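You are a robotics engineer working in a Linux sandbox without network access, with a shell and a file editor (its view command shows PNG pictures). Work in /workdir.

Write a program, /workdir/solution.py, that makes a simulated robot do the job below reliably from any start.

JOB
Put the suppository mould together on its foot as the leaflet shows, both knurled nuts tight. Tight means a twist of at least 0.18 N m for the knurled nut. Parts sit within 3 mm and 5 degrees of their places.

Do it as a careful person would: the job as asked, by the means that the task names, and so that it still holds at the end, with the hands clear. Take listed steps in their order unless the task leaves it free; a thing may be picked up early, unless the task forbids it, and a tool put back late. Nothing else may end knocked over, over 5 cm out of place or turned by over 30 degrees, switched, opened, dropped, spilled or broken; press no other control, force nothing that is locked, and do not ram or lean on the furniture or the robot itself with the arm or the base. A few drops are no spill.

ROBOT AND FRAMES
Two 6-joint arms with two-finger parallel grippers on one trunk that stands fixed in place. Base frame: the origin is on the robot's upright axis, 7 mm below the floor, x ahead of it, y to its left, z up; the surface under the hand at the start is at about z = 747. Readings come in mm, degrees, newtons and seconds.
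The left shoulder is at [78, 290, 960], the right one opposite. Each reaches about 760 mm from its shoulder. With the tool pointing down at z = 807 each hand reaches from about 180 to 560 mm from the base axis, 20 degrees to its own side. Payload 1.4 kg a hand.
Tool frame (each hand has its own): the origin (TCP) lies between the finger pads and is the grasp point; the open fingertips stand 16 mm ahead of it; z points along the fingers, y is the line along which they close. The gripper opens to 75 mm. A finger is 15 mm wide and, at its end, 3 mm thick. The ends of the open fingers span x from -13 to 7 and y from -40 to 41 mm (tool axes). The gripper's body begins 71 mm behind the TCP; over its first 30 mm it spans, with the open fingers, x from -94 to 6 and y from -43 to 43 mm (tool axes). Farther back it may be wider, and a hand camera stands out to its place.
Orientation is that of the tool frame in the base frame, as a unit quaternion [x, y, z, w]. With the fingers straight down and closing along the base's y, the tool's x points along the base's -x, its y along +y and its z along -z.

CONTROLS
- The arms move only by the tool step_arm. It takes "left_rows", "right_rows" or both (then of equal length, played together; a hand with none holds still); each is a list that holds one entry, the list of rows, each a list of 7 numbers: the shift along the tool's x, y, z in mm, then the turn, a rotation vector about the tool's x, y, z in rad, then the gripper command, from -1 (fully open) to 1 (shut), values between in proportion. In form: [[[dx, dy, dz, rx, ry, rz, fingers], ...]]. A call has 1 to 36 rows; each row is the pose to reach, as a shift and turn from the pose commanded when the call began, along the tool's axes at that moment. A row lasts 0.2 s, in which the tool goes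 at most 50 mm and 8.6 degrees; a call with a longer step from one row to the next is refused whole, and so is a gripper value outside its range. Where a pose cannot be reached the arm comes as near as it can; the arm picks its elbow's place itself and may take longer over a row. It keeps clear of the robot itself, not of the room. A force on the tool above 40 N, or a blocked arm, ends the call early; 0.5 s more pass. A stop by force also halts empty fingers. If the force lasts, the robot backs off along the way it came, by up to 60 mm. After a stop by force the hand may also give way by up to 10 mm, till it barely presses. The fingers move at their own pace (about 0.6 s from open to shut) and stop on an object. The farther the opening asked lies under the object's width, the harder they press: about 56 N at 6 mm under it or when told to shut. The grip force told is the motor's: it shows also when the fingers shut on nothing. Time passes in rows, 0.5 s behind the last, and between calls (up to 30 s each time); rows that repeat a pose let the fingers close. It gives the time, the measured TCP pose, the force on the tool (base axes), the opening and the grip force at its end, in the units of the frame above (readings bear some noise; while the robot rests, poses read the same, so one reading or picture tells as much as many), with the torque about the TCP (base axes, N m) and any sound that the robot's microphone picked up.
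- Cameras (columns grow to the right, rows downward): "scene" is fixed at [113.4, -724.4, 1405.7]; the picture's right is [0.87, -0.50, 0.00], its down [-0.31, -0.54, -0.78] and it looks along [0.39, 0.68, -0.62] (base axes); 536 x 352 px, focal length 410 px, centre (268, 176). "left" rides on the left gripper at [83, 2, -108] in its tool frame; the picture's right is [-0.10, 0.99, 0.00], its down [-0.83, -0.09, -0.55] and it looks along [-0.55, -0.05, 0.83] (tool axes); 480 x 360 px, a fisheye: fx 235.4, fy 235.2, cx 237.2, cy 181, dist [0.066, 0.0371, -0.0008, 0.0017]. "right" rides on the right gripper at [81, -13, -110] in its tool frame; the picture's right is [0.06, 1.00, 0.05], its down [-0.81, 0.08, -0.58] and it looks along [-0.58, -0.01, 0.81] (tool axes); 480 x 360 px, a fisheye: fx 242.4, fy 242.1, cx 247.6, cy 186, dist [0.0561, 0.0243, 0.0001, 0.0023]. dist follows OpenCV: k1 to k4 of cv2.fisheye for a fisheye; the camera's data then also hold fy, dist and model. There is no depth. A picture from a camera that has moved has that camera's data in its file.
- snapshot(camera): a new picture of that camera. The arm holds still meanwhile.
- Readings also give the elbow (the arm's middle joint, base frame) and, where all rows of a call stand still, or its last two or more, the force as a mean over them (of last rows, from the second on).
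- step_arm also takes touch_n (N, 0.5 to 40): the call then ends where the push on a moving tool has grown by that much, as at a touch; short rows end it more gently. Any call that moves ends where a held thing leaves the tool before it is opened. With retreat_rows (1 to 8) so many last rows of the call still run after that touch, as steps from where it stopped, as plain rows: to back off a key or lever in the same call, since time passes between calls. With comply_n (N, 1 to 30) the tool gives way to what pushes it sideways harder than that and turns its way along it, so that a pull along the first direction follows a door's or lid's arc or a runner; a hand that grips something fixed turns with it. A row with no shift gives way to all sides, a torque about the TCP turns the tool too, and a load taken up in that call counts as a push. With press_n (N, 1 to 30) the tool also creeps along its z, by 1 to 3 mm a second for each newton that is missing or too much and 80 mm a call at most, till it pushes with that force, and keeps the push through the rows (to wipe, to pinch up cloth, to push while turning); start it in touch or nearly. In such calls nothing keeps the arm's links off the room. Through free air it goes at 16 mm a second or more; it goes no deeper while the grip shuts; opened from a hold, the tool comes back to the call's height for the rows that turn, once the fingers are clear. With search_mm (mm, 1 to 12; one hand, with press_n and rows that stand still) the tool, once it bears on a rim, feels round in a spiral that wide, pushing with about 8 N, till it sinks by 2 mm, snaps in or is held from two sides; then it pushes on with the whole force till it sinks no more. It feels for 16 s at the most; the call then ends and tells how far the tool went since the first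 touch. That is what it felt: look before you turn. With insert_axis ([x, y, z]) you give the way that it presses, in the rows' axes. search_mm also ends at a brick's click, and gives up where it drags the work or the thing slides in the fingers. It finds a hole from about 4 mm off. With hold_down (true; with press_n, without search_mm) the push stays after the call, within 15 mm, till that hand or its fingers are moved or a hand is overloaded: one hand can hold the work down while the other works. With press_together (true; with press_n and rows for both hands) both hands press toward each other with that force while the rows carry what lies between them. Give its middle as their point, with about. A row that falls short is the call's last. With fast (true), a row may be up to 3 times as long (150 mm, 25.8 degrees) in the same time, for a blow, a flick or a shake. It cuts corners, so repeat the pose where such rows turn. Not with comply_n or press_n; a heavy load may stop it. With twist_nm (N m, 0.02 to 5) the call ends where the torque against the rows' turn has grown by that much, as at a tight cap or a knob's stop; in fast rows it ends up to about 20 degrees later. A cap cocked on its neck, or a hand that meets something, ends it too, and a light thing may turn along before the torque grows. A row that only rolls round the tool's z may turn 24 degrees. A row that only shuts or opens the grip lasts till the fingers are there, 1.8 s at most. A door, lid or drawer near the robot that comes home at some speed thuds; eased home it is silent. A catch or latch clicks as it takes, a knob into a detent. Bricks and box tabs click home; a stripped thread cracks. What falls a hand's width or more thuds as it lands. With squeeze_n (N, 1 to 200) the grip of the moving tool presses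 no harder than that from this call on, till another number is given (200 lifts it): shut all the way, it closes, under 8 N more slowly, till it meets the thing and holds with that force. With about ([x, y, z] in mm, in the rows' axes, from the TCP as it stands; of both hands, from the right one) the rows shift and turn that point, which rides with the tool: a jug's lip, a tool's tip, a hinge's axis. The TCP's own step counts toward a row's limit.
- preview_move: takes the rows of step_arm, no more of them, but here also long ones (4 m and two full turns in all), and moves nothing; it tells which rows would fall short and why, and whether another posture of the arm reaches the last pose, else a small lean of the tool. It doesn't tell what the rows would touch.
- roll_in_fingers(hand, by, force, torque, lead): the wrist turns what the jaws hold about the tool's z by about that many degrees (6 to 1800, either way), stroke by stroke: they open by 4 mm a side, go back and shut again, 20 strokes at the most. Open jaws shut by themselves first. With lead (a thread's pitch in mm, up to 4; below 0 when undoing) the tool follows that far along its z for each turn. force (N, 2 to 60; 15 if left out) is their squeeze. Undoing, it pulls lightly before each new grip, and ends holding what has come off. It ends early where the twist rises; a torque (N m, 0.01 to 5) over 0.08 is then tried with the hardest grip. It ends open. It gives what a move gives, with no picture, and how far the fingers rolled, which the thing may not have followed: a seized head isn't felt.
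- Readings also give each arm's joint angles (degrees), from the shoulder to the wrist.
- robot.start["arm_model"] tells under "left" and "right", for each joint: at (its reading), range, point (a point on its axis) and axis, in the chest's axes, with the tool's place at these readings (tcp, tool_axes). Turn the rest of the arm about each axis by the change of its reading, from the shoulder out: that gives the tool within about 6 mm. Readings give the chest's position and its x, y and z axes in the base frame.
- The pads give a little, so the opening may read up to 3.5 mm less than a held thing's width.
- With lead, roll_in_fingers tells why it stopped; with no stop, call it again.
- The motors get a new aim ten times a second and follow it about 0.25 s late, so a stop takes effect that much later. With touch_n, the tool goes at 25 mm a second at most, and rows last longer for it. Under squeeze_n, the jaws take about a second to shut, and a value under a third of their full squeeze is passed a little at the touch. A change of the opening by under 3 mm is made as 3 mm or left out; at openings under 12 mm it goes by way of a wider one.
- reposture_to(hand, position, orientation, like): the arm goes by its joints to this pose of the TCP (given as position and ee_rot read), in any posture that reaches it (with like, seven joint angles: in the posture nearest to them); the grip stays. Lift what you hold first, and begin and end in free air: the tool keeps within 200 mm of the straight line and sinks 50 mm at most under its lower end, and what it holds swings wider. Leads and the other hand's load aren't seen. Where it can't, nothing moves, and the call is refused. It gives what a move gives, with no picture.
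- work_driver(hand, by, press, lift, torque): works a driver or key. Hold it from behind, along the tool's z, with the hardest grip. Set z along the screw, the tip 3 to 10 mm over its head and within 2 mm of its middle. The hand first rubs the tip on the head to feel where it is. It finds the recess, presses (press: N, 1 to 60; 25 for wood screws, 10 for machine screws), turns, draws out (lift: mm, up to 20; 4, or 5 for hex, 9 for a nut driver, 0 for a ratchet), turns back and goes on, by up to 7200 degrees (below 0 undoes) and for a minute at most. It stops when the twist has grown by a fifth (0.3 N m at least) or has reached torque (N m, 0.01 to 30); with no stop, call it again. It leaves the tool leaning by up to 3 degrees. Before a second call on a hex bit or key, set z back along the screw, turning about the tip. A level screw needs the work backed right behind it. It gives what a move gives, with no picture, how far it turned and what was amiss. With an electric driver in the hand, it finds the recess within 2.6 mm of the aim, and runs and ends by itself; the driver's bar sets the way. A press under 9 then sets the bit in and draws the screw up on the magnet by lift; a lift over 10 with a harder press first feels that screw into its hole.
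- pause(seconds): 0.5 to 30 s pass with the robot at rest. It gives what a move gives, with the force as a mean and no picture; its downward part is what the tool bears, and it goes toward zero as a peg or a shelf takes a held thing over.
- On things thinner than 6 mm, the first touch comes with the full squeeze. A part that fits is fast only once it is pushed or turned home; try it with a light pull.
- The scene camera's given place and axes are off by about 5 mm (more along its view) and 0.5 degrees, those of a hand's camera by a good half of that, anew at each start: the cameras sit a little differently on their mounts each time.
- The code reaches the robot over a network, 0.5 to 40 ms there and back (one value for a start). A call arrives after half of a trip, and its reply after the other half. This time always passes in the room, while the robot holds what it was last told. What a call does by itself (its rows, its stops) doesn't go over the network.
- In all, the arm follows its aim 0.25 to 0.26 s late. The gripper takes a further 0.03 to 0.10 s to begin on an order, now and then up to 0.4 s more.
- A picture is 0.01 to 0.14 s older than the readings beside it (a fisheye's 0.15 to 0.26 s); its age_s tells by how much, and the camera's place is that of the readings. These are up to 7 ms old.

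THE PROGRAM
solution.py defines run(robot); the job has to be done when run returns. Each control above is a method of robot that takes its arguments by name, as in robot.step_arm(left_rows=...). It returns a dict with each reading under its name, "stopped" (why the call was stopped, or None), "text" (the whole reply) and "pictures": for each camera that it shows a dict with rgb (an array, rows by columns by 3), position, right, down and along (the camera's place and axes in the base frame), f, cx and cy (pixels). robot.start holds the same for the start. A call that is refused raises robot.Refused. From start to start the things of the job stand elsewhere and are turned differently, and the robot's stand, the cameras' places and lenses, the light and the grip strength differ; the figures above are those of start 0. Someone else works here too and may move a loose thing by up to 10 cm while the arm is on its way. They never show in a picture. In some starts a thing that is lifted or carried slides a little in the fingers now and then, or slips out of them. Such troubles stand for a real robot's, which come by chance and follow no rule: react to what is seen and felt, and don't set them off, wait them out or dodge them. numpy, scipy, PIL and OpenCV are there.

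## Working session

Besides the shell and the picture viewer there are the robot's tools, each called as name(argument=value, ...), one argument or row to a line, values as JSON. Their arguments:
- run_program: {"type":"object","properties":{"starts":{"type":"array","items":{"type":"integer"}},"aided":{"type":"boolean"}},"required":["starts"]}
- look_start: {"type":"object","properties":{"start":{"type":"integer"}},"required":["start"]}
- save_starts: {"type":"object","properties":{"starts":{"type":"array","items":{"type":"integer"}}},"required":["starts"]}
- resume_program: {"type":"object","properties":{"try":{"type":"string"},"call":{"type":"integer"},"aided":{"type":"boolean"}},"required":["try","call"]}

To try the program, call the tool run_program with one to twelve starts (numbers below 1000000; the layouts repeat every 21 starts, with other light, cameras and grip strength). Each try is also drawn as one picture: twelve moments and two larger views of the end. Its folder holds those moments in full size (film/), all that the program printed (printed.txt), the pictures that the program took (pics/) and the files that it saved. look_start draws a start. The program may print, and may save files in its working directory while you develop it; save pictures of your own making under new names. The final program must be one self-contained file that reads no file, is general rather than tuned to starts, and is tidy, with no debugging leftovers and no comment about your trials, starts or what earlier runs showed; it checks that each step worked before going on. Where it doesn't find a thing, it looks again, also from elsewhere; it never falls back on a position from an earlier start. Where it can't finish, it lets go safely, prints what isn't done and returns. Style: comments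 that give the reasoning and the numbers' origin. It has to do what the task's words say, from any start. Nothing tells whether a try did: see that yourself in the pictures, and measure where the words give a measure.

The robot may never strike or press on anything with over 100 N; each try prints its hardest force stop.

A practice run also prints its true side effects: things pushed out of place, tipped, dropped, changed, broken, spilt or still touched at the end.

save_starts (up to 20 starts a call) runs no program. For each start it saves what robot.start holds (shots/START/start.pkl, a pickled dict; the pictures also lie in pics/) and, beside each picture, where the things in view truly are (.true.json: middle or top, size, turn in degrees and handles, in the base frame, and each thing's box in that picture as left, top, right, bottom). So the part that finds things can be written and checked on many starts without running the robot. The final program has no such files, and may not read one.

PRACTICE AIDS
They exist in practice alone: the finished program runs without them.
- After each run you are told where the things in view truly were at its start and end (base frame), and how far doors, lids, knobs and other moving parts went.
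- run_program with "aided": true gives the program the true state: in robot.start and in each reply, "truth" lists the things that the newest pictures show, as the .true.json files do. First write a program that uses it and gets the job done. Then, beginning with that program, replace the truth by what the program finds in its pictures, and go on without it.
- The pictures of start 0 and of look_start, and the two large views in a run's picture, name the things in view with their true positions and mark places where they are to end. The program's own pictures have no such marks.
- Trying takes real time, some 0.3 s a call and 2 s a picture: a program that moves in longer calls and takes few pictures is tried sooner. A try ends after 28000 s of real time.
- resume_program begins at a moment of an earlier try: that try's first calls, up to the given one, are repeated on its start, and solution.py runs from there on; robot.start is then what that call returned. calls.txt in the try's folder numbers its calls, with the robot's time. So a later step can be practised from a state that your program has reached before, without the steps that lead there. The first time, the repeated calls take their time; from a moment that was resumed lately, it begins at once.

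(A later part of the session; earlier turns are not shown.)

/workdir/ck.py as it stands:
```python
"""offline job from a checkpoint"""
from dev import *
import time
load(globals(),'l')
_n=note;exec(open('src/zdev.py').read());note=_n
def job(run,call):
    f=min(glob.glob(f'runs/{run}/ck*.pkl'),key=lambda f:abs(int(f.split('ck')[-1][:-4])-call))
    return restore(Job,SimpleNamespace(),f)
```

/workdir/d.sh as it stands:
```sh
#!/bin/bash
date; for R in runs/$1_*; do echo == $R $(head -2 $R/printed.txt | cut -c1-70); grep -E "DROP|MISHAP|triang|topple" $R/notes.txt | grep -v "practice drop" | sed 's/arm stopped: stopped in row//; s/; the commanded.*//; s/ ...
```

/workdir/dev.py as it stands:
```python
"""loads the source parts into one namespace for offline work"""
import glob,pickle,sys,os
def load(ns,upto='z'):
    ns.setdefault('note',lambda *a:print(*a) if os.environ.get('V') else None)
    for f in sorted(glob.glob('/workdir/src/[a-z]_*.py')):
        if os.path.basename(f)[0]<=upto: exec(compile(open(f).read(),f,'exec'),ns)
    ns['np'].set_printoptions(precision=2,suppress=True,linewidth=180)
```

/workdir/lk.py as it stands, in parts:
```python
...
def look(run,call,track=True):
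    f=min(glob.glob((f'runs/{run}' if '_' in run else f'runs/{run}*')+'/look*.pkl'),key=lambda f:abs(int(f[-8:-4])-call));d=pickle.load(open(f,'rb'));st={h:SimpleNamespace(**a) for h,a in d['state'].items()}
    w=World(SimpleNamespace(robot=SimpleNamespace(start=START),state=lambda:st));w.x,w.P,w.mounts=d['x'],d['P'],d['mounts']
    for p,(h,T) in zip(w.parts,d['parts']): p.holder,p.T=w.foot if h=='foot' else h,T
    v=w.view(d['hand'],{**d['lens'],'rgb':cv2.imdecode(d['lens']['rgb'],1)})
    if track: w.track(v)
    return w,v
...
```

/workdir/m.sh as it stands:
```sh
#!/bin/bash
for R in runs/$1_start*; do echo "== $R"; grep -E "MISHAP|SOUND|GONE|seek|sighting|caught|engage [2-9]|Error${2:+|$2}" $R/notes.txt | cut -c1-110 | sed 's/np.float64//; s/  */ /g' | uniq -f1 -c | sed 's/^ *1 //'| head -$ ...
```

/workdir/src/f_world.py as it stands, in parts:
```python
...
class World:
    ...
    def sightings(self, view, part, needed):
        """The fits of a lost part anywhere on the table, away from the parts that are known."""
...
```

run_program(
  starts=[97,98,100,101,103,104,105,106,109,115],
)

```text
start 97: the program ran to its end; ended at 2554 s after 889 calls; force stops 0; side effects: none; picture: runs/050_start97/film.png
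truly, at the start (base frame, mm): tip plate middle [572.0, 146.0, 744.0], turned -161.0 degrees; barrel plate middle [580.0, -392.0, 746.0], turned -93.0 degrees; pouring frame middle [381.0, 140.0, 742.0], turned 27.0 degrees; guide pin middle [631.0, -247.0, 744.0], turned 122.0 degrees; guide pin middle [399.0, -105.0, 744.0], turned -84.0 degrees; dust lid middle [362.0, -259.0, 750.0], turned 145.0 degrees; knurled nut middle [535.0, -271.0, 751.0], turned -97.0 degrees; knurled nut middle [529.0, -348.0, 751.0], turned -94.0 degrees; pin block middle [463.0, 31.0, 754.0], turned -140.0 degrees; mould foot middle [530.0, -119.0, 770.0], turned -98.0 degrees
truly, at the end (base frame, mm): tip plate middle [488.0, -208.0, 760.0], turned -84.0 degrees; barrel plate middle [609.0, -327.0, 746.0], turned -93.0 degrees; pouring frame middle [381.0, 140.0, 742.0], turned 27.0 degrees; guide pin middle [365.0, -61.0, 744.0], turned 86.0 degrees; guide pin middle [399.0, -105.0, 744.0], turned -84.0 degrees; dust lid middle [362.0, -259.0, 750.0], turned 145.0 degrees; knurled nut middle [326.0, -21.0, 751.0], turned -97.0 degrees; knurled nut middle [529.0, -348.0, 751.0], turned -94.0 degrees; mould foot middle [488.0, -208.0, 770.0], turned -84.0 degrees
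Giving up: Mishap('there is no way to find the barrel plate').
Not done: barrel plate, pouring frame, guide pin, guide pin, nut, nut, lid.
2160 13

start 98: the program ran to its end; ended at 2807 s after 1059 calls; force stops 0; side effects: none; picture: runs/050_start98/film.png
truly, at the start (base frame, mm): tip plate middle [687.0, -373.0, 744.0], turned -91.0 degrees; barrel plate middle [316.0, 254.0, 746.0], turned -17.0 degrees; pouring frame middle [523.0, 347.0, 742.0], turned -159.0 degrees; guide pin middle [288.0, 3.0, 744.0], turned 35.0 degrees; guide pin middle [491.0, -229.0, 744.0], turned -38.0 degrees; dust lid middle [486.0, -351.0, 750.0], turned -44.0 degrees; knurled nut middle [469.0, -151.0, 752.0], turned -145.0 degrees; knurled nut middle [387.0, -215.0, 752.0], turned -132.0 degrees; pin block middle [447.0, 103.0, 755.0], turned -77.0 degrees; mould foot middle [567.0, -41.0, 772.0], turned -93.0 degrees
truly, at the end (base frame, mm): tip plate middle [499.0, -146.0, 762.0], turned 77.0 degrees; barrel plate middle [499.0, -146.0, 779.0], turned -103.0 degrees; pouring frame middle [499.0, -146.0, 793.0], turned 77.0 degrees; guide pin middle [486.0, -201.0, 786.0], turned 174.0 degrees; guide pin middle [510.0, -91.0, 786.0], turned 101.0 degrees; dust lid middle [486.0, -351.0, 750.0], turned -44.0 degrees; knurled nut middle [482.0, -225.0, 813.0], turned -37.0 degrees; knurled nut middle [387.0, -215.0, 752.0], turned -132.0 degrees; mould foot middle [499.0, -145.0, 772.0], turned -103.0 degrees; pin block middle [447.0, 103.0, 755.0], turned -77.0 degrees
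Giving up: Mishap('there is no way to get at the foot').
Not done: nut, lid.
2965 51

start 100: the program ran to its end; ended at 1694 s after 589 calls; force stops 0; side effects: none; picture: runs/050_start100/film.png
truly, at the start (base frame, mm): tip plate middle [599.0, -192.0, 746.0], turned 119.0 degrees; barrel plate middle [391.0, 265.0, 748.0], turned -134.0 degrees; pouring frame middle [564.0, 306.0, 744.0], turned 95.0 degrees; guide pin middle [461.0, 79.0, 745.0], turned -41.0 degrees; guide pin middle [509.0, 251.0, 745.0], turned -158.0 degrees; dust lid middle [431.0, -133.0, 752.0], turned -19.0 degrees; knurled nut middle [407.0, 10.0, 753.0], turned -21.0 degrees; knurled nut middle [349.0, 108.0, 753.0], turned -39.0 degrees; pin block middle [418.0, 154.0, 756.0], turned -82.0 degrees; mould foot middle [534.0, 66.0, 772.0], turned -101.0 degrees
truly, at the end (base frame, mm): tip plate middle [392.0, -143.0, 762.0], turned -126.0 degrees; barrel plate middle [392.0, -142.0, 778.0], turned -127.0 degrees; pouring frame middle [393.0, -142.0, 791.0], turned 53.0 degrees; guide pin middle [423.0, -100.0, 785.0], turned -55.0 degrees; guide pin middle [361.0, -185.0, 785.0], turned 9.0 degrees; dust lid middle [392.0, -142.0, 803.0], turned -126.0 degrees; knurled nut middle [438.0, -82.0, 810.0], turned -124.0 degrees; knurled nut middle [348.0, -203.0, 810.0], turned 162.0 degrees; pin block middle [418.0, 154.0, 756.0], turned -82.0 degrees; mould foot middle [393.0, -143.0, 772.0], turned -127.0 degrees
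The mould is together and both nuts are tight.
2221 0

start 101: the program ran to its end; ended at 1539 s after 550 calls; force stops 0; side effects: none; picture: runs/050_start101/film.png
truly, at the start (base frame, mm): tip plate middle [674.0, -98.0, 752.0], turned 85.0 degrees; barrel plate middle [627.0, -378.0, 753.0], turned 122.0 degrees; pouring frame middle [400.0, 169.0, 750.0], turned -160.0 degrees; guide pin middle [619.0, 66.0, 751.0], turned -138.0 degrees; guide pin middle [580.0, 185.0, 751.0], turned -60.0 degrees; dust lid middle [496.0, -351.0, 757.0], turned -174.0 degrees; knurled nut middle [426.0, -296.0, 759.0], turned 101.0 degrees; knurled nut middle [500.0, -513.0, 759.0], turned -141.0 degrees; pin block middle [430.0, -29.0, 761.0], turned -30.0 degrees; mould foot middle [537.0, -158.0, 778.0], turned -107.0 degrees
truly, at the end (base frame, mm): tip plate middle [492.0, -218.0, 768.0], turned 98.0 degrees; barrel plate middle [492.0, -218.0, 784.0], turned -82.0 degrees; pouring frame middle [492.0, -218.0, 797.0], turned -82.0 degrees; guide pin middle [485.0, -165.0, 791.0], turned 21.0 degrees; guide pin middle [500.0, -270.0, 791.0], turned 53.0 degrees; dust lid middle [492.0, -217.0, 809.0], turned -82.0 degrees; knurled nut middle [502.0, -294.0, 816.0], turned 180.0 degrees; knurled nut middle [482.0, -143.0, 816.0], turned 1.0 degrees; mould foot middle [492.0, -218.0, 778.0], turned -82.0 degrees
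The mould is together and both nuts are tight.
2050 1

start 103: the program ran to its end; ended at 2066 s after 723 calls; force stops 0; side effects: none; picture: runs/050_start103/film.png
truly, at the start (base frame, mm): tip plate middle [296.0, 81.0, 744.0], turned -38.0 degrees; barrel plate middle [624.0, -311.0, 746.0], turned 131.0 degrees; pouring frame middle [528.0, 150.0, 742.0], turned -108.0 degrees; guide pin middle [442.0, -108.0, 743.0], turned -171.0 degrees; guide pin middle [469.0, -242.0, 743.0], turned 60.0 degrees; dust lid middle [374.0, -171.0, 750.0], turned -145.0 degrees; knurled nut middle [616.0, -153.0, 751.0], turned -139.0 degrees; knurled nut middle [479.0, -364.0, 751.0], turned 14.0 degrees; pin block middle [433.0, 21.0, 754.0], turned -87.0 degrees; mould foot middle [540.0, -76.0, 771.0], turned -88.0 degrees
truly, at the end (base frame, mm): tip plate middle [451.0, -184.0, 761.0], turned 91.0 degrees; barrel plate middle [452.0, -184.0, 777.0], turned -89.0 degrees; pouring frame middle [452.0, -184.0, 792.0], turned 91.0 degrees; guide pin middle [450.0, -129.0, 785.0], turned 32.0 degrees; guide pin middle [453.0, -239.0, 785.0], turned 47.0 degrees; dust lid middle [452.0, -184.0, 804.0], turned -89.0 degrees; knurled nut middle [450.0, -105.0, 812.0], turned 138.0 degrees; knurled nut middle [454.0, -264.0, 812.0], turned -152.0 degrees; mould foot middle [452.0, -184.0, 771.0], turned -89.0 degrees
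The mould is together and both nuts are tight.
2516 3

start 104: the program ran to its end; ended at 2082 s after 741 calls; force stops 0; side effects: none; picture: runs/050_start104/film.png
truly, at the start (base frame, mm): tip plate middle [579.0, 167.0, 746.0], turned 76.0 degrees; barrel plate middle [664.0, -385.0, 748.0], turned 117.0 degrees; pouring frame middle [424.0, 163.0, 744.0], turned 104.0 degrees; guide pin middle [511.0, -196.0, 746.0], turned -41.0 degrees; guide pin middle [374.0, -92.0, 746.0], turned -23.0 degrees; dust lid middle [533.0, -334.0, 752.0], turned -127.0 degrees; knurled nut middle [444.0, -267.0, 754.0], turned -174.0 degrees; knurled nut middle [498.0, -151.0, 754.0], turned 171.0 degrees; pin block middle [463.0, -7.0, 756.0], turned -122.0 degrees
truly, at the end (base frame, mm): tip plate middle [423.0, -267.0, 763.0], turned -141.0 degrees; barrel plate middle [423.0, -267.0, 779.0], turned -141.0 degrees; pouring frame middle [424.0, -268.0, 792.0], turned -141.0 degrees; guide pin middle [465.0, -234.0, 786.0], turned 171.0 degrees; dust lid middle [424.0, -267.0, 804.0], turned -141.0 degrees; knurled nut middle [364.0, -315.0, 812.0], turned -140.0 degrees; knurled nut middle [483.0, -219.0, 812.0], turned 71.0 degrees; mould foot middle [424.0, -267.0, 773.0], turned -141.0 degrees
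The mould is together and both nuts are tight.
2547 1

start 105: the program ran to its end; ended at 1910 s after 685 calls; force stops 0; side effects: none; picture: runs/050_start105/film.png
truly, at the start (base frame, mm): tip plate middle [477.0, 156.0, 754.0], turned 107.0 degrees; barrel plate middle [678.0, -182.0, 756.0], turned -92.0 degrees; pouring frame middle [639.0, 132.0, 752.0], turned 96.0 degrees; guide pin middle [470.0, -330.0, 753.0], turned 166.0 degrees; guide pin middle [399.0, -88.0, 753.0], turned -11.0 degrees; dust lid middle [444.0, -413.0, 759.0], turned 111.0 degrees; knurled nut middle [439.0, -177.0, 761.0], turned 52.0 degrees; knurled nut middle [440.0, 31.0, 761.0], turned 170.0 degrees; pin block middle [496.0, -13.0, 763.0], turned -136.0 degrees; mould foot middle [574.0, -147.0, 779.0], turned -100.0 degrees
truly, at the end (base frame, mm): tip plate middle [484.0, -219.0, 770.0], turned 90.0 degrees; barrel plate middle [483.0, -218.0, 785.0], turned -90.0 degrees; pouring frame middle [484.0, -218.0, 798.0], turned 90.0 degrees; guide pin middle [483.0, -270.0, 791.0], turned 45.0 degrees; guide pin middle [484.0, -168.0, 791.0], turned 42.0 degrees; dust lid middle [483.0, -219.0, 809.0], turned 90.0 degrees; knurled nut middle [484.0, -292.0, 816.0], turned -14.0 degrees; knurled nut middle [484.0, -145.0, 816.0], turned 39.0 degrees; mould foot middle [484.0, -219.0, 779.0], turned -90.0 degrees
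The mould is together and both nuts are tight.
2469 0

start 106: the program ran to its end; ended at 2325 s after 786 calls; force stops 0; side effects: none; picture: runs/050_start106/film.png
truly, at the start (base frame, mm): tip plate middle [409.0, -367.0, 746.0], turned 97.0 degrees; barrel plate middle [560.0, 231.0, 748.0], turned -138.0 degrees; pouring frame middle [326.0, 46.0, 744.0], turned 117.0 degrees; guide pin middle [419.0, -158.0, 745.0], turned 64.0 degrees; guide pin middle [482.0, -229.0, 745.0], turned 93.0 degrees; dust lid middle [557.0, -309.0, 752.0], turned 79.0 degrees; knurled nut middle [684.0, -165.0, 754.0], turned -68.0 degrees; knurled nut middle [659.0, 62.0, 754.0], turned -148.0 degrees; pin block middle [484.0, -39.0, 756.0], turned -72.0 degrees; mould foot middle [606.0, -113.0, 774.0], turned -96.0 degrees
truly, at the end (base frame, mm): tip plate middle [450.0, -297.0, 763.0], turned -112.0 degrees; barrel plate middle [449.0, -297.0, 780.0], turned -112.0 degrees; pouring frame middle [449.0, -298.0, 795.0], turned 68.0 degrees; guide pin middle [428.0, -349.0, 787.0], turned 140.0 degrees; guide pin middle [471.0, -246.0, 787.0], turned 54.0 degrees; dust lid middle [450.0, -298.0, 807.0], turned -112.0 degrees; knurled nut middle [419.0, -373.0, 815.0], turned 68.0 degrees; knurled nut middle [481.0, -223.0, 815.0], turned 78.0 degrees; mould foot middle [450.0, -298.0, 774.0], turned -112.0 degrees
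The mould is together and both nuts are tight.
2816 1

start 109: the program ran to its end; ended at 2729 s after 905 calls; force stops 0; side effects: none; picture: runs/050_start109/film.png
truly, at the start (base frame, mm): tip plate middle [353.0, 313.0, 749.0], turned -13.0 degrees; barrel plate middle [657.0, -100.0, 751.0], turned 76.0 degrees; pouring frame middle [568.0, 332.0, 747.0], turned -25.0 degrees; guide pin middle [457.0, -174.0, 748.0], turned 108.0 degrees; guide pin middle [331.0, 113.0, 748.0], turned 102.0 degrees; dust lid middle [489.0, -255.0, 755.0], turned -17.0 degrees; knurled nut middle [431.0, -75.0, 756.0], turned -172.0 degrees; knurled nut middle [518.0, -175.0, 756.0], turned 158.0 degrees; pin block middle [439.0, 86.0, 785.0], turned 104.0 degrees; mould foot middle [550.0, 93.0, 774.0], turned -90.0 degrees
truly, at the end (base frame, mm): tip plate middle [475.0, 306.0, 765.0], turned 70.0 degrees; barrel plate middle [474.0, 306.0, 780.0], turned -110.0 degrees; pouring frame middle [475.0, 306.0, 794.0], turned 70.0 degrees; guide pin middle [493.0, 355.0, 787.0], turned -120.0 degrees; guide pin middle [457.0, 258.0, 787.0], turned 48.0 degrees; dust lid middle [474.0, 307.0, 805.0], turned 70.0 degrees; knurled nut middle [449.0, 236.0, 812.0], turned 126.0 degrees; knurled nut middle [501.0, 376.0, 812.0], turned -33.0 degrees; mould foot middle [475.0, 306.0, 774.0], turned -110.0 degrees; pin block middle [439.0, 86.0, 785.0], turned 104.0 degrees
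The mould is together and both nuts are tight.
3036 3

start 115: the program ran to its end; ended at 2548 s after 860 calls; force stops 0; side effects: none; picture: runs/050_start115/film.png
truly, at the start (base frame, mm): tip plate middle [365.0, 239.0, 745.0], turned 13.0 degrees; barrel plate middle [685.0, 47.0, 747.0], turned 100.0 degrees; pouring frame middle [574.0, 356.0, 743.0], turned -82.0 degrees; guide pin middle [543.0, -140.0, 745.0], turned -122.0 degrees; guide pin middle [466.0, 365.0, 745.0], turned -117.0 degrees; dust lid middle [668.0, -164.0, 751.0], turned -70.0 degrees; knurled nut middle [335.0, -61.0, 753.0], turned -62.0 degrees; knurled nut middle [590.0, -207.0, 753.0], turned -55.0 degrees; pin block middle [491.0, 42.0, 761.0], turned -79.0 degrees; mould foot middle [595.0, 11.0, 773.0], turned -82.0 degrees
truly, at the end (base frame, mm): tip plate middle [483.0, 255.0, 763.0], turned -77.0 degrees; barrel plate middle [483.0, 255.0, 779.0], turned -77.0 degrees; pouring frame middle [483.0, 255.0, 793.0], turned 103.0 degrees; guide pin middle [470.0, 309.0, 786.0], turned 21.0 degrees; guide pin middle [496.0, 202.0, 786.0], turned 55.0 degrees; dust lid middle [483.0, 256.0, 806.0], turned 103.0 degrees; knurled nut middle [502.0, 177.0, 813.0], turned -169.0 degrees; knurled nut middle [464.0, 333.0, 813.0], turned -107.0 degrees; mould foot middle [483.0, 255.0, 773.0], turned -77.0 degrees
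The mould is together and both nuts are tight.
2954 2
```

```bash
cd /workdir && export OMP_NUM_THREADS=1 OPENBLAS_NUM_THREADS=1 && ./d.sh 050 10; sed -i "s#glob.glob('runs/04\[349\]_\*')+glob.glob('runs/03\[3-6\]_\*')#glob.glob('runs/050_*')#; s/min(gs)<8/min(gs)<18/; s/for f in (.4,.5,.6,.7,.8,.9,1,1.1)/for f in (.7,.85)/" t38.py && python3 t38.py
```

```text
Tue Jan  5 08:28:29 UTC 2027
== runs/050_start100 The mould is together and both nuts are tight. 2221 0
== runs/050_start101 The mould is together and both nuts are tight. 2050 1
240 ! guide pin has turned in the fingers
== runs/050_start103 The mould is together and both nuts are tight. 2516 3
276 ! right 7 (right hand): the held thing left the tool
296 ! right 19 (right hand): the held thing left the tool
310 !re is no way to get at the pouring frame
== runs/050_start104 The mould is together and both nuts are tight. 2547 1
359 ! pouring frame has been moved
== runs/050_start105 The mould is together and both nuts are tight. 2469 0
== runs/050_start106 The mould is together and both nuts are tight. 2816 1
751 ! right 8 (right hand): the held thing left the tool
== runs/050_start109 The mould is together and both nuts are tight. 3036 3
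401 ! guide pin has turned in the fingers
466 ! right 10 (right hand): the held thing left the tool
479 triangulated guide pin 0.87 [-427. -80. 7.] 83.51
884 ! lid has turned in the fingers
== runs/050_start115 The mould is together and both nuts are tight. 2954 2
161 ! hand does not get down to the foot
452 ! left 7 (left hand): the held thing left the tool
464 triangulated guide pin 0.82 [113. 70. 5.] 82.73
== runs/050_start97 Giving up: Mishap('there is no way to find the barrel plate'). Not done: barrel plate, pouring frame, guide pin, guide pin, nut, nut,
201 !re is no way to get at the barrel plate
207 ! barrel plate has been moved
3 273 !re is no way to find the barrel plate
405 MISHAP no free way for the right arm
7 466 !re is no way to find the barrel plate
== runs/050_start98 Giving up: Mishap('there is no way to get at the foot'). Not done: nut, lid.
194 ! right 17 (right hand): the held thing left the tool
231 ! right arm does not reach
267 ! mould is not where it was
48 305 !re is no way to get at the foot
050_start109 [ 35  42  35  32  18  52  22  40  82  89 205]
62 along [30. 35. 39. 42. 54.] across [-10.  -6.  -1.   3.   7.]
0.7 [2.6 4. ] [11. 16. 17.]
0.85 [1.7 3.7] [10. 17. 19.]
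15 along [38. 41. 44. 49. 51.] across [-3. -2.  1.  1.  3.]
0.7 [2.2 4.5] [ 7. 10. 15.]
0.85 [4.5 6.7] [10. 17. 17.]
```

```bash
cd /workdir && awk '$1>=190 && $1<=240' runs/050_start97/notes.txt | grep -vE "settle|CHECK" | sed 's/np.float64//g; s/array//; s/  */ /g' | cut -c1-140 | head -36; echo; awk '$1>=170 && $1<=330' runs/050_start98/notes.txt | grep -E "MISHAP|pull|pick|set down|fit|moved|GONE|seek|jolt" | sed 's/  */ /g' | cut -c1-130 | head -30; python3 - <<'E'
import cv2,glob,numpy as np
def L(r,c): return cv2.resize(cv2.imread(min(glob.glob(f'runs/{r}/look*.jpg'),key=lambda f:abs(int(f[-8:-4])-c))),(480,360),interpolation=cv2.INTER_AREA)
ims=[L('050_start97',c) for c in (197,201,207,213)]
cv2.imwrite('v/m.png',np.vstack([np.hstack(ims[:2]),np.hstack(ims[2:])]))
E
```

```text
190 lower [ 0.42 -0.91 -1.94] [-0.37 -0.14 -0.06] [0.2, -0.2, -2.1] 2.94
191 lower [ 0.53 -0.55 -0.07] [-0.12 -0.05 0.09] [-1.2, 0.8, -1.0] 2.93
195 look r foot:0.97/0.8/1.1 tip :1.00/0.8/1.4
195 seated [-0.51 0.25 -0.38] True
197 look r barr:1.00/1.0/1.8 nut:0.91/1.0/1.7
199 look r barr:1.00/1.0/0.7 nut:0.97/1.0/0.8
201 look r barr:1.00/0.8/1.5
201 MISHAP there is no way to get at the barrel plate
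205 look r 
205 pick right barrel plate 10 0 way 0
207 look r foot:1.00/0.2/2.2 !tip :1.00/0.1/1.6 !barr:0.06/0.9/2.3 nut:0.97/1.0/1.2
207 GONE barrel plate None [ 576.48 -391.61 -0.08] 0
207 MISHAP the barrel plate has been moved
208 look r foot:1.00/0.2/0.3 !tip :1.00/0.1/1.6 nut:0.98/1.0/0.5
208 seek barrel plate [ 576.48 -391.61 -0.08]
210 look r nut:0.97/1.0/1.7
210 sighting None
213 look r 
213 sighting None
216 look r 
216 sighting None
219 look r 
219 sighting None
222 look r 
222 sighting None
226 look r 
226 sighting None
228 look r 
228 sighting None
232 look l 
232 sighting ((0.69), ([ 604.88, -327.34, 736.48]), 0, 552)
237 look r foot:0.90/0.3/1.6 !tip :1.00/0.1/0.8 nut:0.94/1.0/1.6
237 sighting None
240 look r foot:0.97/0.3/1.9 tip :1.00/0.3/1.8 nut:0.88/1.0/2.6
240 sighting None

176 moved [-36.77 -12.08 0. ] surprise [-3.26 -1.32 -1.36]
176 pull right foot [81.64 0. 41.87] [-34.64 20. 0. ] lean 0.01 0
193 moved [-30.62 18.6 0. ] surprise [2.68 0.27 0.64]
193 pull right tip plate [ 0. -23.02 14.65] [-39.99 0.77 0.02] lean 36.02 14
194 MISHAP the right arm stopped: stopped in row 17 (right hand): the held thing left the tool; the commanded pose is now the meas
198 pull right tip plate [ 0. -23.03 14.65] [-39.99 0.77 0.02] lean 36.02 14
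214 moved [-39.83 1.9 0.02] surprise [-5.15 0.44 0.83]
214 pull right tip plate [ 0. -23.03 14.66] [-40. -0.01 -0. ] lean 28.00 11
229 moved [-42.92 0.55 -0. ] surprise [-6.26 2.7 -0.79]
229 pick right tip plate 20 0 way 0
231 jolted tip plate 0.57 1.00 [ 9.31 -4.87 2.94 -0.34 -0.41 -0.25]
231 jolted lid 0.42 0.87 [ 7.38 -3.2 -0.16 -0. -0.06 0.01]
231 MISHAP the right arm does not reach
232 pull right tip plate [ 78.53 -23.04 14.66] [-40. 0.45 -0. ] lean 15.00 9
234 jolted lid 0.45 0.83 [-4.55 1.88 0.07 0.01 -0. -0.26]
246 moved [-43.69 0.44 -0. ] surprise [-4.65 0.48 -0.45]
246 pick right tip plate 10 0 way 0
260 fit tip plate
263 jolted tip plate 0.09 0.99 [ 0.09 0.23 -4.89 1.56 -0.12 -0.21]
267 MISHAP the mould is not where it was
269 seek foot [ 448.27 -130.8 0.04]
273 fit tip plate
277 jolted tip plate 0.08 1.00 [ 0.23 0.69 -6.08 1.4 -0.24 -0.06]
305 MISHAP there is no way to get at the foot
315 MISHAP there is no way to get at the foot
325 MISHAP there is no way to get at the foot
```

View /workdir/v/m.png

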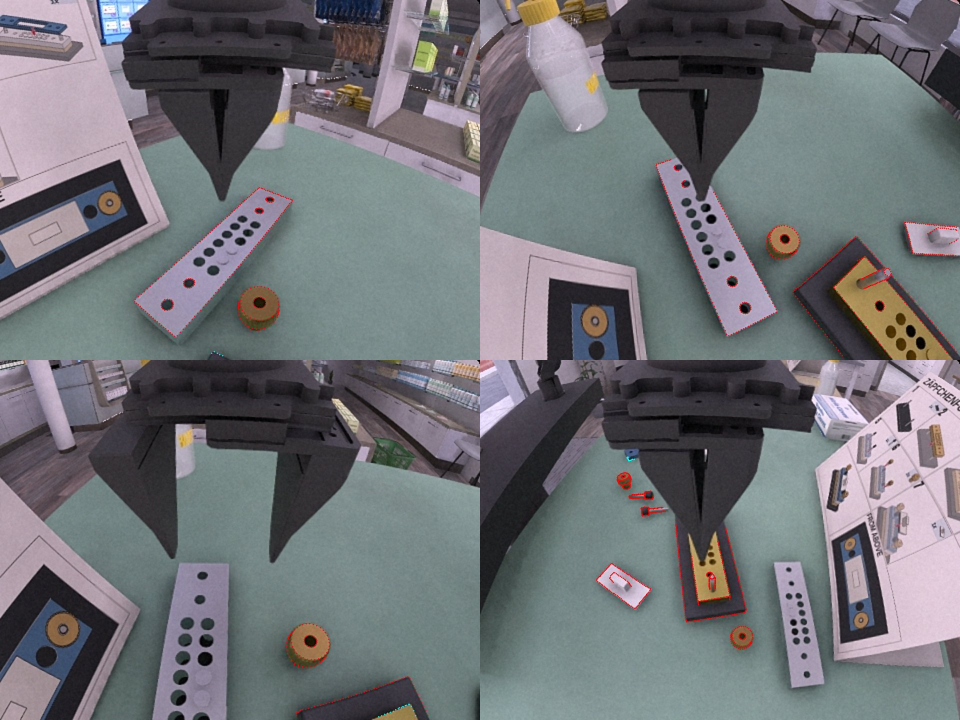

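```bash
cd /workdir && export OMP_NUM_THREADS=1 OPENBLAS_NUM_THREADS=1 && cat > t43.py <<'E'
from lk import *
ims=[]
for c in (207,213):
    w,v=look('050_start97',c);p=w.parts[2];p.holder=None
    print(c,w.tints,[(f.T[:3,3].round(),round(f.verdict,2)) for f in w.sightings(v,p,.1)])
    rgb=v.lens['rgb'].astype(np.float32);r,g,b=np.log(cv2.GaussianBlur(rgb,(0,0),.7)+8).transpose(2,0,1)
    print('mat',[np.median((x)[20:60,20:60] if c==207 else x[20:60,260:330]).round(2) for x in (r-g,b-g,g)])
    ims.append(np.hstack([cv2.resize(v.colours[k][::-1,::-1],(320,240)) for k in ('mat','light','dark')]))
cv2.imwrite('v/m.png',np.vstack(ims))
E
python3 t43.py
```

```text
207 {'left': [], 'right': [-0.44]} []
mat [np.float32(-0.13), np.float32(-0.02), np.float32(4.9)]
213 {'left': [], 'right': [-0.44]} [(array([ 583., -397.,  737.]), np.float64(0.19))]
mat [np.float32(-0.13), np.float32(-0.01), np.float32(5.06)]
```

View /workdir/v/m.png

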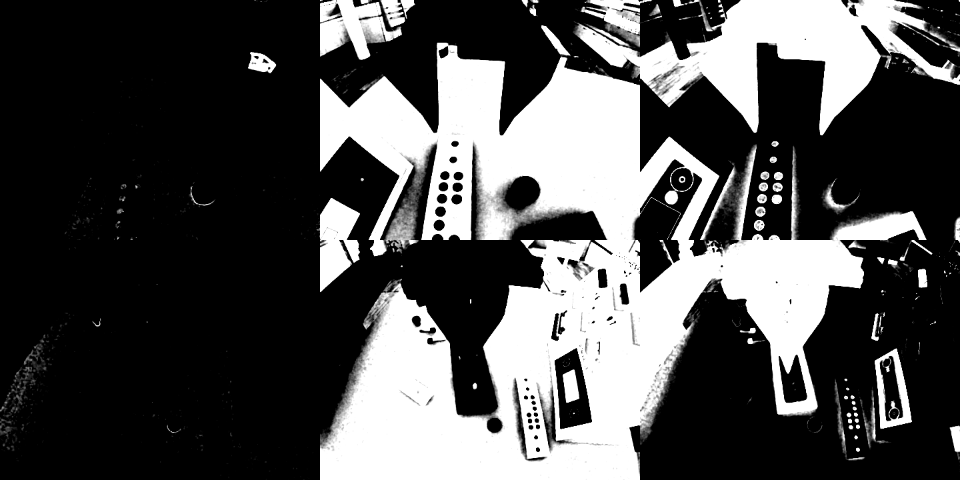

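```bash
cd /workdir && ls && wc -l src/*
```

```text
ba.py
build.py
ck.py
cp.py
crop.py
d.sh
dev.py
dry.py
dry2.py
ed.py
fing.py
kin.py
lay.py
leaf.py
lk.py
ls.py
m.sh
mem.py
mm.py
mont.py
n.sh
off.py
pics
pins.py
plot.py
pp.py
runs
shots
solution.py
src
start0
t0.py
t1.py
t10.py
t11.py
t12.py
t13.py
t14.py
t15.py
t16.py
t17.py
t18.py
t19.py
t2.py
t20.py
t21.py
t22.py
t23.py
t24.py
t25.py
t26.py
t27.py
t28.py
t29.py
t3.py
t30.py
t31.py
t32.py
t33.py
t34.py
t35.py
t36.py
t37.py
t38.py
t39.py
t4.py
t40.py
t41.py
t42.py
t43.py
t5.py
t6.py
t7.py
t8.py
t9.py
tab.py
tr.py
v
zoom.py
   154 src/a_geom.py
    99 src/b_shapes.py
    94 src/base0.py
    98 src/c_parts.py
    60 src/d_hand.py
    36 src/e1.py
    18 src/e2.py
    11 src/e3.py
    23 src/e4.py
   231 src/e_view.py
   410 src/f_world.py
    92 src/g_arms.py
    70 src/h_space.py
   238 src/i_mover.py
   332 src/j_grips.py
   133 src/k_handle.py
   397 src/l_job.py
     0 src/x0.py
    22 src/x1.py
    22 src/x10.py
    23 src/x11.py
    18 src/x2.py
    20 src/x3.py
    14 src/x4.py
    17 src/x5.py
    22 src/x6.py
    24 src/x7.py
    36 src/x8.py
    20 src/x9.py
    55 src/zdev.py
  2789 total
```

```bash
cd /workdir && cat src/e_view.py
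```

```text
# ----------------------------------------------------------------------------------------------
# One picture of a hand camera: colours to find parts by, edges to measure them by
# ----------------------------------------------------------------------------------------------

GAMMA = 2.2     # a blurred edge lies at the steepest step of the light itself, not of the pixel values


def ramp(value, zero, one):
    return np.clip((value - zero) / (one - zero), 0, 1)


def colour_maps(rgb, tints):
    """How well each pixel fits each colour, from 0 to 1. Colours are taken relative to the green mat in the
    same picture, which cancels the camera's cast and exposure. tints collects how green the mat is to this camera."""
    r, g, b = np.log(cv2.GaussianBlur(rgb, (0, 0), .7) + 8).transpose(2, 0, 1)
    red, blue = r - g, b - g
    green = (red + blue < min(-.2, .8 * np.median(tints or [0]))) & (red < -.05) & (blue < -.02)
    red0, blue0, g0 = [np.median(c[green]) for c in (red, blue, g)] if green.sum() > 2000 else (-.22, -.22, 4.9)
    tints.append(red0 + blue0)
    red, blue, bright = red - red0, blue - blue0, g - g0
    paler = (red + blue) / -(red0 + blue0)      # 0 for the mat's green, about 1 for grey
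    brass = np.maximum(ramp(red - blue, .24, .36) * ramp(red, .12, .2), ramp(red - blue, .45, .6))  # olive where it mirrors the mat
    azure = ramp(blue - red, .1, .2) * ramp(blue, .12, .2)
    bare = np.maximum.reduce([ramp(paler, .35, .6), brass, azure])
    grey = bare * (1 - brass) * ramp(blue - red, .3, .2)
    return {"mat": 1 - bare, "bare": bare, "brass": brass, "blue": azure, "light": grey * ramp(bright, -.3, -.1),
            "dark": grey * ramp(bright, -.2, -.4), "metal": np.maximum(ramp(paler, .2, .45), ramp(abs(bright), .15, .35))}


def sample(image, uv):
    flat = uv.reshape(-1, 2).astype(np.float32)
    padded = np.resize(flat, (len(flat) // 1024 + 1, 1024, 2))      # cv2.remap wants a picture-shaped map
    values = cv2.remap(image, padded, None, cv2.INTER_LINEAR, borderMode=cv2.BORDER_REPLICATE)
    return values.reshape(-1, *image.shape[2:])[:len(flat)].reshape(uv.shape[:-1] + image.shape[2:])


def scaled(T, scale):
    return pose(T[:3, :3] * scale, T[:3, 3])


class Outline:
    """The visible edge samples of a shape at some pose: pixels, normals, weights, and how each pixel
    moves with the shape's shift (mm), its turn about its origin (rad) and the scale."""

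    def __init__(self, view, shape, T, scale, others):
        eye = apply(inv(T), view.eye) / scale
        local, along, weight = shape.edges(eye)
        facing = (weight > 0) & ~shape.hides(eye, local, -.3)
        local, along, weight = local[facing], along[facing], weight[facing]
        points = apply(T, local * scale)
        shown = view.shows(points, scale, others)
        self.share = weight[shown].sum() / max(weight.sum(), 1)
        points, along, weight = points[shown], along[shown] @ T[:3, :3].T, weight[shown]
        self.uv = view.project(points)
        per_mm = np.stack([(view.project(points + .01 * axis) - self.uv) / .01 for axis in (X, Y, Z)], -1)
        tangent = np.einsum("nij,nj->ni", per_mm, along)
        self.weight = weight * np.minimum(norm(tangent) / 1.2, 1)     # crowded samples tell the same thing
        self.expected = self.weight * np.minimum(weight, 1)           # a faint edge may be missing altogether
        self.slack = np.maximum(1, .9 * view.lens["f"] / norm(points - view.eye))   # from close by, chamfers and glints count
        self.normal = unit(tangent) @ [[0, 1], [-1, 0]]
        lever = (points - T[:3, 3])[:, None]
        self.motion = np.dstack([per_mm, np.cross(lever, per_mm), np.sum(lever * per_mm, -1) / scale])
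        self.across = np.einsum("ni,nij->nj", self.normal, self.motion)


class View:
    def __init__(self, picture, hand, state, tints):
        self.lens, self.hand, self.state = picture, hand, state
        rgb = picture["rgb"].astype(np.float32)
        light = (rgb / 128) ** GAMMA / GAMMA
        channels = [light.mean(2), light[..., 0] - light[..., 1], .8 * (light[..., 2] - light[..., 1])]
        self.image = cv2.GaussianBlur(np.dstack(channels), (0, 0), .6)
        self.colours = {name: (255 * values).astype(np.uint8) for name, values in colour_maps(rgb, tints).items()}
        self.clear = np.pad(np.ones(np.array(rgb.shape[:2]) - 6, np.float32), 3)
        self.camera = np.eye(4)

    @property
    def eye(self):
        return self.camera[:3, 3]

    def project(self, points):
        x, y, z = np.moveaxis((points - self.eye) @ self.camera[:3, :3], -1, 0)
        r = np.sqrt(x * x + y * y) + 1e-9
        theta, k, lens = np.arctan2(r, z), self.lens["dist"], self.lens
        t = theta * theta
        d = theta * (1 + t * (k[0] + t * (k[1] + t * (k[2] + t * k[3])))) / r
        return np.stack([lens["cx"] + lens["f"] * x * d, lens["cy"] + lens["fy"] * y * d], -1)

    def paint(self, image, hull, value, margin):
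        """Fills the pixels of a convex point set, and a margin of pixels round them."""
        hull = (hull[:, None] + hull[None]).reshape(-1, 3) / 2 if len(hull) < 10 else hull
        hull = hull[unit(hull - self.eye) @ self.camera[:3, 2] > .1]
        if len(hull):
            outline = cv2.convexHull(np.round(self.project(hull)).astype(np.int32))
            cv2.fillConvexPoly(image, outline, value)
            cv2.polylines(image, [outline], True, value, 2 * margin)

    def shows(self, points, scale=1.0, others=()):
        """Whether each point is in the picture and behind neither a hand nor one of the other (shape, pose)."""
        shown = sample(self.clear, self.project(points)) > .5
        for shape, T in others:
            back = inv(T)
            shown &= ~shape.hides(apply(back, self.eye) / scale, apply(back, points) / scale, 1.0)
        return shown

    def colour(self, name, points):
        """The colour's fit at each point, and whether the point is clear of the hands."""
        uv = self.project(points)
        return sample(self.colours[name], uv) / 255, sample(self.clear, uv)

    def edge_maps(self):
        """For eight directions, how much of an edge facing that way is near each pixel."""
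        gx, gy = (cv2.Sobel(self.image, -1, *d) / 8 for d in ((1, 0), (0, 1)))
        level = cv2.blur(self.image[..., 0], (5, 5)) * GAMMA + .03
        xx, xy, yy = (cv2.GaussianBlur(np.sum(p, 2) / level, (0, 0), .7) for p in (gx * gx, gx * gy, gy * gy))
        facing = [(xx - yy) * float(np.cos(2 * a)) + 2 * xy * float(np.sin(2 * a)) for a in np.arange(8) * np.pi / 8]
        return np.array([cv2.GaussianBlur(ramp(np.sqrt(np.maximum(f, 0)), .015, .09), (0, 0), 1.0) for f in facing], np.float16)

    def search(self, outline, spread, reach):
        """The change of pose, among those that the covariance spread allows and that move the outline
        by at most reach pixels, which lays it best on the picture's edges."""
        values, vectors = np.linalg.eigh(spread)
        root = vectors * np.sqrt(np.maximum(values, 0))
        motion = outline.motion @ root
        values, vectors = np.linalg.eigh(np.einsum("n,nij,nik->jk", outline.weight / outline.weight.sum(), motion, motion))
        pixels = np.sqrt(np.maximum(values, 1e-9))
        step = 1.5
        if 3 * pixels.max() < 2 * step:
            return np.zeros(7)
        while np.prod(2 * (np.minimum(3 * pixels, reach) // step) + 1) > 12000:
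            step *= 1.1
        counts = (np.minimum(3 * pixels, reach) // step).astype(int)
        grid = (np.indices(2 * counts + 1).reshape(7, -1).T - counts) * step / pixels
        few = slice(None, None, 1 + len(motion) // 90)
        uv = outline.uv[few] + np.tensordot(grid, motion[few] @ vectors, (1, 2))
        u, v = np.moveaxis(np.clip(uv + .5, 0, np.array(self.clear.shape[::-1]) - 1).astype(int), -1, 0)
        facing = np.round(heading(outline.normal[few].T) / 22.5).astype(int) % 8
        found = np.where(self.clear[v, u] > 0, self.edge_maps[facing, v, u], .25)
        score = found @ outline.weight[few] / outline.weight[few].sum() - .004 * np.sum(grid ** 2, 1)
        return root @ vectors @ grid[score.argmax()]

    def match(self, outline, reach):
        """For each sample: the offset along its normal to a clear edge within reach pixels, and that edge's strength."""
        offsets = np.arange(-reach - 1, reach + 1.01, .5)
        uv = outline.uv[:, None] + outline.normal[:, None] * offsets[:, None]
        beside = .8 * outline.normal[:, None, ::-1] * [1, -1]
        lines = sample(self.image, np.stack([uv - beside, uv, uv + beside]))
        profile = lines.mean(0)
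        slope = norm(profile[:, 2:] - profile[:, :-2])
        parallel = norm(lines[2] - lines[0])[:, 1:-1] < 1.1 * slope        # to within 35 degrees
        strength = parallel * slope / np.sqrt(cv2.blur(profile[..., 0], (7, 1))[:, 1:-1] * GAMMA + .03)
        a, b, c, strength, offsets = slope[:, :-2], slope[:, 1:-1], slope[:, 2:], strength[:, 1:-1], offsets[2:-2]
        strength = strength * ((b >= a) & (b > c) & (strength > .035))
        best = np.arange(len(b)), np.argmax(np.sqrt(strength) * np.exp(-(offsets / reach) ** 2), 1)
        between = np.clip(.25 * (a - c)[best] / np.minimum((a - 2 * b + c)[best], -1e-6), -.25, .25)
        return offsets[best[1]] + between, np.minimum(strength[best] / .12, 1)

    def fit(self, shape, T, scale, spread, others=(), reach=25):
        """Lays a shape's edges on the picture's, starting from T and scale, whose covariance is spread.
        None if too little of it is in sight."""
        outline = Outline(self, shape, T, scale, others)
        if outline.weight.sum() < 6:
            return None
        change = self.search(outline, spread, reach)
        for window in (4, 3, 3, 2, 2):
            outline = Outline(self, shape, nudged(T, change[:6]), scale + change[6], others)
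            if outline.weight.sum() < 6:
                return None
            offset, strength = self.match(outline, window + round(outline.slack.mean() - 1))
            weight = outline.weight * strength / (1 + (4 * offset / window / outline.slack) ** 2) ** 2 / outline.slack
            weight = weight / .3 ** 2 / (2 + weight.sum() / 60)    # the samples share part of their error
            information = outline.across.T @ (outline.across * weight[:, None])
            pull = outline.across.T @ (weight * offset) + information @ change
            change = spread @ np.linalg.solve(np.eye(7) + information @ spread, pull)
        support = np.average((strength > 0) * ramp(abs(offset) / outline.slack, 1.2, .6), weights=outline.expected)
        return SimpleNamespace(T=nudged(T, change[:6]), scale=scale + change[6], information=information, pull=pull,
                               support=support, share=outline.share, size=outline.weight.sum(),
                               surprise=np.sqrt(max(change @ (pull - information @ change), 0)))

    def likeness(self, kind, T, scale, others=()):
        """How well the colours at a pose are those of that kind of part."""
        fits = []
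        for name, points in kind.probes.items():
            points = apply(T, points * scale)
            fits += list(self.colour(name, points)[0][self.shows(points, scale, others)])
        return np.mean(fits) if fits else 1.0

    def candidates(self, kind, way, spots, scale):
        """The poses, with the part's middle at one of the spots on the table and lying that way, in
        which it has its own colour and mat all round; the best first."""
        base = scaled(way, scale)
        base[:3, 3] = way[2, 3] * scale * Z - (base[:3, :3] @ kind.middle) * [1, 1, 0]
        hull = apply(base, kind.hull)
        name, first = next(iter(kind.probes.items()))
        first = apply(base, first)
        tops = spots + first[:, 2].mean() * Z
        uv, mm_per_pixel = self.project(tops), norm(tops - self.eye) / self.lens["f"]
        near = mm_per_pixel < 2.4
        for colour, within in ((name, norm(first[:, :2]).min() + 3), ("mat", np.ptp(hull, axis=0).min() + 25)):
            distance = cv2.distanceTransform((self.colours[colour] * self.clear < 128).astype(np.uint8), cv2.DIST_L2, 3)
            near &= sample(distance, uv) * mm_per_pixel < within
        turns = np.array([rz(a) for a in np.arange(0, kind.period(way), min(480 / norm(hull[:, :2]).max(), 20))])
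        spot, turn = (a.ravel() for a in np.meshgrid(np.flatnonzero(near), np.arange(len(turns))))
        score = np.zeros(len(spot))

        def placed(points):
            return spots[spot, None] + (points @ turns.transpose(0, 2, 1))[turn]

        for name, points in [(name, first[[0, -1]])] + [(n, apply(base, p)) for n, p in kind.probes.items()]:
            fits, clear = self.colour(name, placed(points))
            fits = np.mean(fits * clear + .5 * (1 - clear), 1)
            spot, turn, score = (a[fits > .55] for a in (spot, turn, score + fits / (1 + len(kind.probes))))
        # Of two points just outside the part, one on the table and one level with its top, one is
        # seen against the mat from wherever the camera looks.
        outward = np.array([rz(a)[0] for a in range(0, 360, 30)])
        half = np.ptp(hull, axis=0) / 2 + 6
        ring = half * outward / abs(outward).max(1, keepdims=True)
        low, high = (fits * clear + .5 * (1 - clear) for fits, clear in
                     (self.colour("mat", placed(ring + z * Z)) for z in (0, min(hull[:, 2].max(), 2 * first[:, 2].max()))))
        round_it = np.maximum(low, high).mean(1)
        score = (score + round_it) * (round_it > .55)
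        found = []
        alike = .8 if kind.name == "nut" and len(turns) > 1 else -2     # a nut on its side is a blob: several turns are tried
        while len(found) < (kind.count + 2) * (3 if alike > 0 else 1) and score.any():
            i = score.argmax()
            found.append(pose(turns[turn[i]], spots[spot[i]]) @ pose(way[:3, :3], base[:3, 3]))
            score[(norm(spots[spot] - spots[spot[i]]) < 25) & (turns[turn, 0] @ turns[turn[i], 0] > alike)] = 0
        return found
```

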